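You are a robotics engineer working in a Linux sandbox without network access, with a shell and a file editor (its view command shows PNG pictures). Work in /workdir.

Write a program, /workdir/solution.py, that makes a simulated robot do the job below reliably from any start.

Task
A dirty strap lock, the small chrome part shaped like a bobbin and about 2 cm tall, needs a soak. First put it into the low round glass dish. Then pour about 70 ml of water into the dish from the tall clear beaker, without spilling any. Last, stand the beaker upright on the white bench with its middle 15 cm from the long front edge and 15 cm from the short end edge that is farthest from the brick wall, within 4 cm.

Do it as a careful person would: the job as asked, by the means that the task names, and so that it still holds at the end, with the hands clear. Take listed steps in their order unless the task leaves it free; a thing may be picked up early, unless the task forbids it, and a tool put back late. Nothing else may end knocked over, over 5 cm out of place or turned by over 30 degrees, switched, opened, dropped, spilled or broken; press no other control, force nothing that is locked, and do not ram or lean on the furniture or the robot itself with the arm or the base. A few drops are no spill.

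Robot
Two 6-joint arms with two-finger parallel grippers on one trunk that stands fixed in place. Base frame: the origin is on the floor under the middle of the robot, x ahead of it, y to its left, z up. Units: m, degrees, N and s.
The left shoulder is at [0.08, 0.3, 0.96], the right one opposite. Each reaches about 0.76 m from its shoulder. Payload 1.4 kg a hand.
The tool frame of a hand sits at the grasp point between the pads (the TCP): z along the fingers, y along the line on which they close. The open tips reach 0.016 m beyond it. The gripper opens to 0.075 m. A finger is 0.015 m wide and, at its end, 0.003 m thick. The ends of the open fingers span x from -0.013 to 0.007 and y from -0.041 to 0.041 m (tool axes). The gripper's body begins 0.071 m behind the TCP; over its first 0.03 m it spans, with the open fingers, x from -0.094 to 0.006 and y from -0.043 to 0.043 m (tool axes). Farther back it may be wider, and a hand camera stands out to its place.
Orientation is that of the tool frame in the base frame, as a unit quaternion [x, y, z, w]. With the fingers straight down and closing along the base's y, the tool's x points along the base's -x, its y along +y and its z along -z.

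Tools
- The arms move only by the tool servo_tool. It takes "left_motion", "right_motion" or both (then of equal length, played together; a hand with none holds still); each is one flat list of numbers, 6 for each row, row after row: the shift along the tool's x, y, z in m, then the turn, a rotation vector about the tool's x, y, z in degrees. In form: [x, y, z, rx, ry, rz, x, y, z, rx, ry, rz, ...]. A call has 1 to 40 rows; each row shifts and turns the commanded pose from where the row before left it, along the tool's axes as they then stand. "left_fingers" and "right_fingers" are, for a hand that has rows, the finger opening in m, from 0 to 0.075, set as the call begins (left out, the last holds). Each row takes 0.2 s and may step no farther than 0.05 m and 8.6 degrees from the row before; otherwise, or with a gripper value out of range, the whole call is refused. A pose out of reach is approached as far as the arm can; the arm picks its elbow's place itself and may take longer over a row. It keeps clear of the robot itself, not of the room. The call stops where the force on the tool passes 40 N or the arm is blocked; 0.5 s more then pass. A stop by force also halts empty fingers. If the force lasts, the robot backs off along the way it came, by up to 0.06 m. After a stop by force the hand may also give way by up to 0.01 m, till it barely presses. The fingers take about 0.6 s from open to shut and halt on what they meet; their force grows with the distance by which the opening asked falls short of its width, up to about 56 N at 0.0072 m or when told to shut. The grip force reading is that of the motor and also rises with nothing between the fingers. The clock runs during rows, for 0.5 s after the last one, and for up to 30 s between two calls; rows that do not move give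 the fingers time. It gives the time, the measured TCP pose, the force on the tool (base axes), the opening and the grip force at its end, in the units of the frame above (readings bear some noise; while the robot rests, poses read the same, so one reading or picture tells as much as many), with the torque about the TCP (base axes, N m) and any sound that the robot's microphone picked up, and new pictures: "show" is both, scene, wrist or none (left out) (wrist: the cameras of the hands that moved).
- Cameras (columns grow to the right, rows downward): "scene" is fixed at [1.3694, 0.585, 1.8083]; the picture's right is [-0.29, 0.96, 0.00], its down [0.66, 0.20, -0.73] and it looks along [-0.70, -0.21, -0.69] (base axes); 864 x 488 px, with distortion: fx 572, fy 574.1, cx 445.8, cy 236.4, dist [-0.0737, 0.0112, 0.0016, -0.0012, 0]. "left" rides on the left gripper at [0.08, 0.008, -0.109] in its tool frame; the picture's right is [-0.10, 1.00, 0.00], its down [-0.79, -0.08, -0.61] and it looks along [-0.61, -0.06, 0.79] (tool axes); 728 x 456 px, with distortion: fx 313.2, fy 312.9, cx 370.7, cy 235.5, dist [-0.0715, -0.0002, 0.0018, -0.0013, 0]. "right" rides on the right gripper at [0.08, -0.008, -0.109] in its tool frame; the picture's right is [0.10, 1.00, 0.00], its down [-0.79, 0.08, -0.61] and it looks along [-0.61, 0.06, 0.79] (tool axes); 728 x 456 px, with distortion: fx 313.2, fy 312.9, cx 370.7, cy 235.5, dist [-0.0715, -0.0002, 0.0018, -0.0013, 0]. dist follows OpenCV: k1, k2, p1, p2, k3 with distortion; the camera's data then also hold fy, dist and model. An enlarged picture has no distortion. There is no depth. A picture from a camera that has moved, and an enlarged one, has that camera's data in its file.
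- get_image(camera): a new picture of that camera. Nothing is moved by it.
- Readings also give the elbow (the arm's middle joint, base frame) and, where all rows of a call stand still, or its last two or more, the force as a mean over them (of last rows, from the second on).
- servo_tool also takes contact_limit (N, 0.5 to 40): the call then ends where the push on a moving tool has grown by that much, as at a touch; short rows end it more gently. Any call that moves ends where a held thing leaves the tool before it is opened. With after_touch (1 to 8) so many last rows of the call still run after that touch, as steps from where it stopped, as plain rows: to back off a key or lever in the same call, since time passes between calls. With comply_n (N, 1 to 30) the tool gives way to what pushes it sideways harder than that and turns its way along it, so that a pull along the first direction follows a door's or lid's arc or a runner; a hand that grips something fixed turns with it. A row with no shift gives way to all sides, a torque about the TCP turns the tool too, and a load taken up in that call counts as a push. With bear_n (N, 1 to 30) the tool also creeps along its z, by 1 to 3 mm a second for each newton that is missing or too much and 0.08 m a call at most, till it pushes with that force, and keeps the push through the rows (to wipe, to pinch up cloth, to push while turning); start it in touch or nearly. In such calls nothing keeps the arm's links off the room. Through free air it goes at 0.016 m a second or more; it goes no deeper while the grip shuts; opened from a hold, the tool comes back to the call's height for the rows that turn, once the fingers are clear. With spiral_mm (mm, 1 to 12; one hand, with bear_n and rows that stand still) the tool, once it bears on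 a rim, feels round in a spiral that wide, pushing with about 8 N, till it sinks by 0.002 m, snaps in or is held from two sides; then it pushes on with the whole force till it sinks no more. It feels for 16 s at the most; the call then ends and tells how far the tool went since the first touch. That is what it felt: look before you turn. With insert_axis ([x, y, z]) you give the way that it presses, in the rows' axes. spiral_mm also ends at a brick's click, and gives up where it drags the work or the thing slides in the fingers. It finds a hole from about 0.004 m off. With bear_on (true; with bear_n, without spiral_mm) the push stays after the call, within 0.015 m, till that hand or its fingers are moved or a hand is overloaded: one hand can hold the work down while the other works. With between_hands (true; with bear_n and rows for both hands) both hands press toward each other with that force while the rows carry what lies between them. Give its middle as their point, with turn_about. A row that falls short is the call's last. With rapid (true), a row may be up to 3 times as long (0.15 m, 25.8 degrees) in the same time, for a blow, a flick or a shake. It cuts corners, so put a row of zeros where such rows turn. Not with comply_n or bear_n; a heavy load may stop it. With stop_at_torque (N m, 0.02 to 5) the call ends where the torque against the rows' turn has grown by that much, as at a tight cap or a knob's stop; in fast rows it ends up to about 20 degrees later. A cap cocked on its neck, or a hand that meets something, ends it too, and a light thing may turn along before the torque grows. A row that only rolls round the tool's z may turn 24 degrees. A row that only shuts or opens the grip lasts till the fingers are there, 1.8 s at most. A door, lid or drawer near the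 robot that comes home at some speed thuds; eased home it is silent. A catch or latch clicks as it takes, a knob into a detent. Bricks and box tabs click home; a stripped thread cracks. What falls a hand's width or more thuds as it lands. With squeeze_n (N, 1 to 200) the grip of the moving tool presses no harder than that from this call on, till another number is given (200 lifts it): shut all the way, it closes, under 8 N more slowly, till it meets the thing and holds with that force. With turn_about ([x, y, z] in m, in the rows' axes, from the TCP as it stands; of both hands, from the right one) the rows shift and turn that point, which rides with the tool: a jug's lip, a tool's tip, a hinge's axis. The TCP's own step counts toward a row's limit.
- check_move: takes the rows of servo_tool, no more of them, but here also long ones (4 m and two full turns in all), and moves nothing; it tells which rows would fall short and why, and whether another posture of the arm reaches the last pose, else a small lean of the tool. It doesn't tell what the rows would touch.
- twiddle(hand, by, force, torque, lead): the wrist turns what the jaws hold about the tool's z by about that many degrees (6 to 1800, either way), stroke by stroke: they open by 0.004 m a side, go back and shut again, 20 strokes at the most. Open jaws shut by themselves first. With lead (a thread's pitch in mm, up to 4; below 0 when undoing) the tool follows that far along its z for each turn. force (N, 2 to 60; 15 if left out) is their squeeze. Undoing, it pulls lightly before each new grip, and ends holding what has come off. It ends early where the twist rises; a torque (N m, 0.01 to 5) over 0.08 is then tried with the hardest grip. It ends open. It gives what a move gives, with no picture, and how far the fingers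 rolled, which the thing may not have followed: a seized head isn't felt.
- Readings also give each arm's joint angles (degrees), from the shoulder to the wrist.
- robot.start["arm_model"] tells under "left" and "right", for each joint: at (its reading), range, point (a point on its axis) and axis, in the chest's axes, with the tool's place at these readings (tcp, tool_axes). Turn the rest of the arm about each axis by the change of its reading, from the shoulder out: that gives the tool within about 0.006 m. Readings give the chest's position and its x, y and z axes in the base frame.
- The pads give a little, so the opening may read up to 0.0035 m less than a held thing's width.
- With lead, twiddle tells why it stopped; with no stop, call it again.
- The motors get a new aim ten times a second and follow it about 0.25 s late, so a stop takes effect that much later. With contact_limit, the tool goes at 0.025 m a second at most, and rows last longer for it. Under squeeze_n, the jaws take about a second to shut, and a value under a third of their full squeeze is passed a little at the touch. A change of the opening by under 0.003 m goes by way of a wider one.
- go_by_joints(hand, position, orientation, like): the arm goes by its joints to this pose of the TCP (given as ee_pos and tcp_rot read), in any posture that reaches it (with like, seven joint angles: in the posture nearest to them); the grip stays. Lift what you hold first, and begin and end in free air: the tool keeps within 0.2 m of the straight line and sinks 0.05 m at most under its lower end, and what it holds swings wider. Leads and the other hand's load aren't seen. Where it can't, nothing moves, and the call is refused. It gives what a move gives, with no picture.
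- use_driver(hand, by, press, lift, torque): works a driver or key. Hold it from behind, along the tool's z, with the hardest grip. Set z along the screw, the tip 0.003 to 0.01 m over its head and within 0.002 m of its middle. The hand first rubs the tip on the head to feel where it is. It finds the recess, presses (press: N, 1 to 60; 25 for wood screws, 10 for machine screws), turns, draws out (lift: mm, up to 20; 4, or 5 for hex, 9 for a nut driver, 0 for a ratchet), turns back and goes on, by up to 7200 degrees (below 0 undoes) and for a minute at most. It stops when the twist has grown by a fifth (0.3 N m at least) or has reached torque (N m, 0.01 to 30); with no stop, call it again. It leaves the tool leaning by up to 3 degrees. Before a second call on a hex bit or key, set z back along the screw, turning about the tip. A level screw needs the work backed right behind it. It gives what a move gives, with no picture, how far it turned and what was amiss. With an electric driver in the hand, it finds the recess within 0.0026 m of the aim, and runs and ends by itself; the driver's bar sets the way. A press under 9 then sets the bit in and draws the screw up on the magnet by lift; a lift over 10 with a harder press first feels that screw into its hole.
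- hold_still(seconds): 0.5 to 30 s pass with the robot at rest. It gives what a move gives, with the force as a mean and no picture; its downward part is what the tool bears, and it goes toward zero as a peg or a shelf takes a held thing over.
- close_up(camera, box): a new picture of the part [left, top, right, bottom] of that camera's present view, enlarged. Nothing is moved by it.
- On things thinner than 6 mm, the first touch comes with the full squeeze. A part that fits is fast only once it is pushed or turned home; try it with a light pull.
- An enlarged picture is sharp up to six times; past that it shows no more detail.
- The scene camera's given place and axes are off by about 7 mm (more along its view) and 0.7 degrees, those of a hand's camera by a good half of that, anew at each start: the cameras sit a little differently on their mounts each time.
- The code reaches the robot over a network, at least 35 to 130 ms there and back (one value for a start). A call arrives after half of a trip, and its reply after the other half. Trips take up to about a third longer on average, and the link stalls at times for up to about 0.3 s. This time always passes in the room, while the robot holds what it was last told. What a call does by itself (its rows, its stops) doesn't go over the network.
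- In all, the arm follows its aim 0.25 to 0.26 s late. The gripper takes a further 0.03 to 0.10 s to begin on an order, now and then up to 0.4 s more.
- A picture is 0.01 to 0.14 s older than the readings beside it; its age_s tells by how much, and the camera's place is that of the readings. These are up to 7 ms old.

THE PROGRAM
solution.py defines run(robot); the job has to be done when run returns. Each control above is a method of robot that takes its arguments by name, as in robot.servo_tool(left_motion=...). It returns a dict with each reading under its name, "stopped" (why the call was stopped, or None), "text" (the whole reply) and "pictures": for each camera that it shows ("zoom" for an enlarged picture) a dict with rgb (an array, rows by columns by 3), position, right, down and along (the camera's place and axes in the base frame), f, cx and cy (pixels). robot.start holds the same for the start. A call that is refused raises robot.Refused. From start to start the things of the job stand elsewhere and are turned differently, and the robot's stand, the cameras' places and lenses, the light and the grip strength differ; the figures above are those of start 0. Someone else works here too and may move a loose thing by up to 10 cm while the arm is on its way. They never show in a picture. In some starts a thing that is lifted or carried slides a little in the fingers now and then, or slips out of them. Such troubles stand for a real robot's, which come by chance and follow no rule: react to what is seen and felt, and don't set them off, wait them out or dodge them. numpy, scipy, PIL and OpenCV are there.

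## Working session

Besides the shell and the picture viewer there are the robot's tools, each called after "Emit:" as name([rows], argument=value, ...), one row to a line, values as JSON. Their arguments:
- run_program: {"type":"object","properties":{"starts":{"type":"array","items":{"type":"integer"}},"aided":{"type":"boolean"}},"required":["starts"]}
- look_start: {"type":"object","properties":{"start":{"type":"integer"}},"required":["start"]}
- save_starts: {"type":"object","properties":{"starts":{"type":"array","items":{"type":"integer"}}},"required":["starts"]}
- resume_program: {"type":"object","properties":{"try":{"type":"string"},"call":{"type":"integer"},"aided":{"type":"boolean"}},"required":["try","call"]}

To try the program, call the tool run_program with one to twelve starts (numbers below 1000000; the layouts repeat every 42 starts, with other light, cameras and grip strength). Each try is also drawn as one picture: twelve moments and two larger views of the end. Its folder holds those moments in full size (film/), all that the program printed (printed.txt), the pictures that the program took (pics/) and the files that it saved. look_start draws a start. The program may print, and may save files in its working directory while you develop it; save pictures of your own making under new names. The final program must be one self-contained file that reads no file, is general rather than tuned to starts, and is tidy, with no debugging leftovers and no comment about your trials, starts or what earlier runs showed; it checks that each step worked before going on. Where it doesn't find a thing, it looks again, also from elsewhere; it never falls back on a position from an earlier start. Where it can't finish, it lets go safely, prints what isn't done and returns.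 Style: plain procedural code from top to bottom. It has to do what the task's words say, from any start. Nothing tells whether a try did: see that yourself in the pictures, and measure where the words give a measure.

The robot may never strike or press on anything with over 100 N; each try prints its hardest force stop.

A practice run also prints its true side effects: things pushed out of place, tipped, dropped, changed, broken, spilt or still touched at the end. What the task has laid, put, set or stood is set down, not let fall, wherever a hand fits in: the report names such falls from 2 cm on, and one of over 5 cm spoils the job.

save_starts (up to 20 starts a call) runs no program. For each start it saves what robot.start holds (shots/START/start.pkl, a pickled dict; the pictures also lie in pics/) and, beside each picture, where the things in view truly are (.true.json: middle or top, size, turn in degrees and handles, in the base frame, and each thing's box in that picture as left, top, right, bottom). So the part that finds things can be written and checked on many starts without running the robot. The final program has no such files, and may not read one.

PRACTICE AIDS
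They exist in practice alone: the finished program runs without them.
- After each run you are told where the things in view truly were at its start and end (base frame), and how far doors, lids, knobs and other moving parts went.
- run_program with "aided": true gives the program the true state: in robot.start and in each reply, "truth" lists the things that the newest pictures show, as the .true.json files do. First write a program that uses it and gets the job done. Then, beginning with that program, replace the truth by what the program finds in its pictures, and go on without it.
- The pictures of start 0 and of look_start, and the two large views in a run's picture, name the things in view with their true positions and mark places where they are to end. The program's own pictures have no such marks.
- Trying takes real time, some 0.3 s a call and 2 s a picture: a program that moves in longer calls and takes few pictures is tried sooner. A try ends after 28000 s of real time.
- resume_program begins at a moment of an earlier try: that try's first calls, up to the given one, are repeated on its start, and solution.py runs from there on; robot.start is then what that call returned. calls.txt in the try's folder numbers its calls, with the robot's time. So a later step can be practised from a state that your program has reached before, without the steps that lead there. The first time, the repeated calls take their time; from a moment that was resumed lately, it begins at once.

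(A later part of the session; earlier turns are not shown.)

View /workdir/dev/m043.jpg

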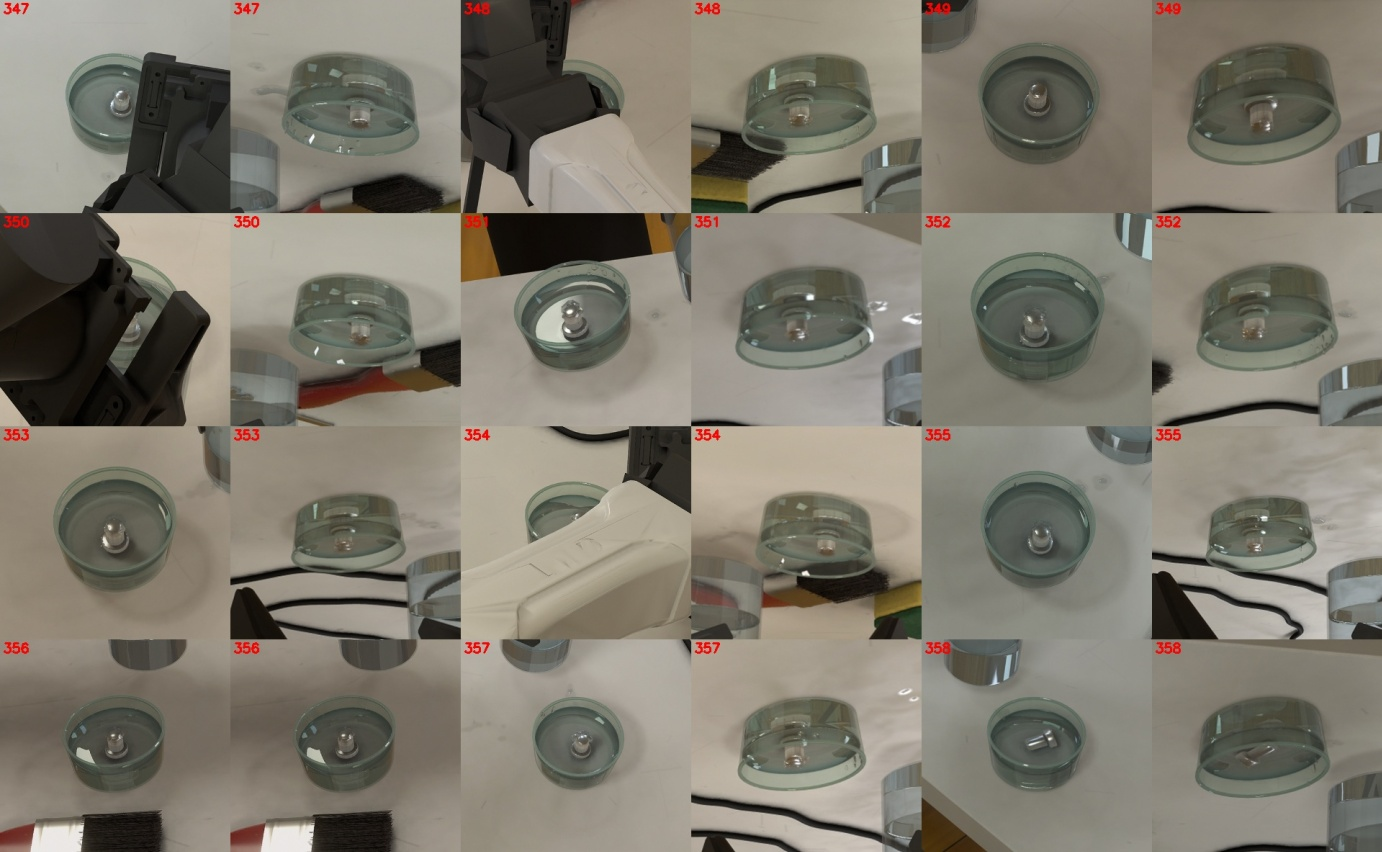

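View /workdir/dev/m044.jpg

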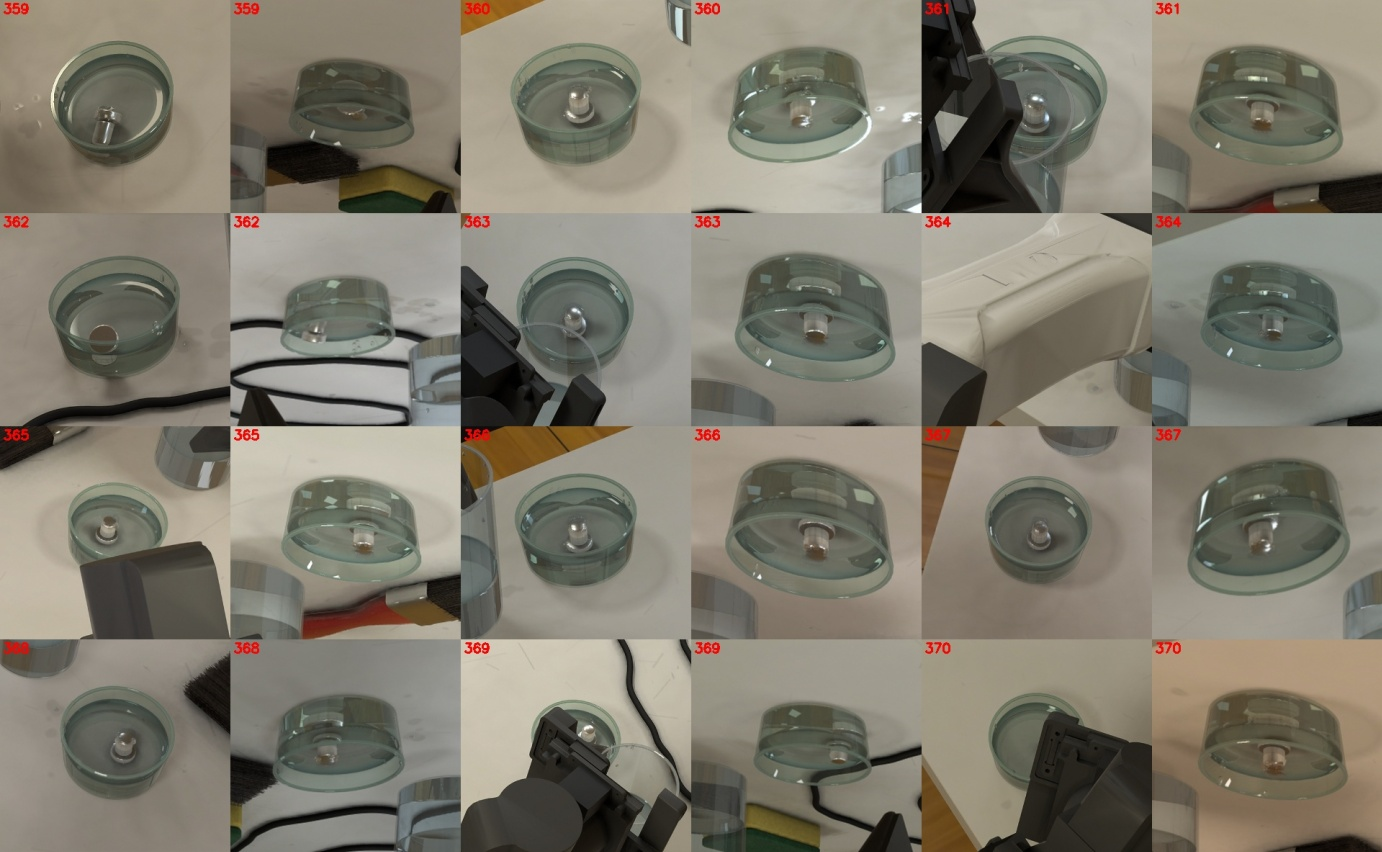

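View /workdir/dev/m045.jpg

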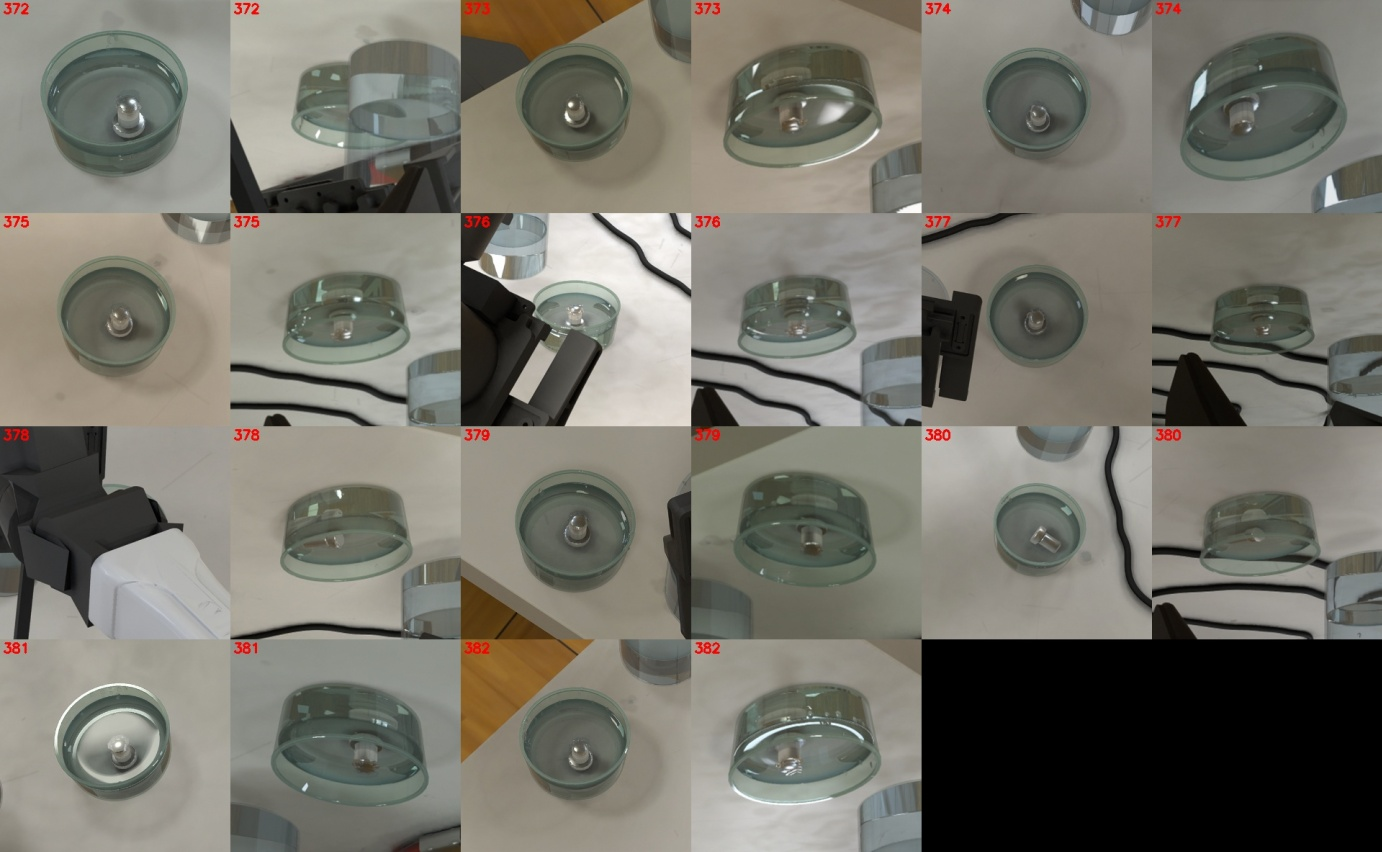

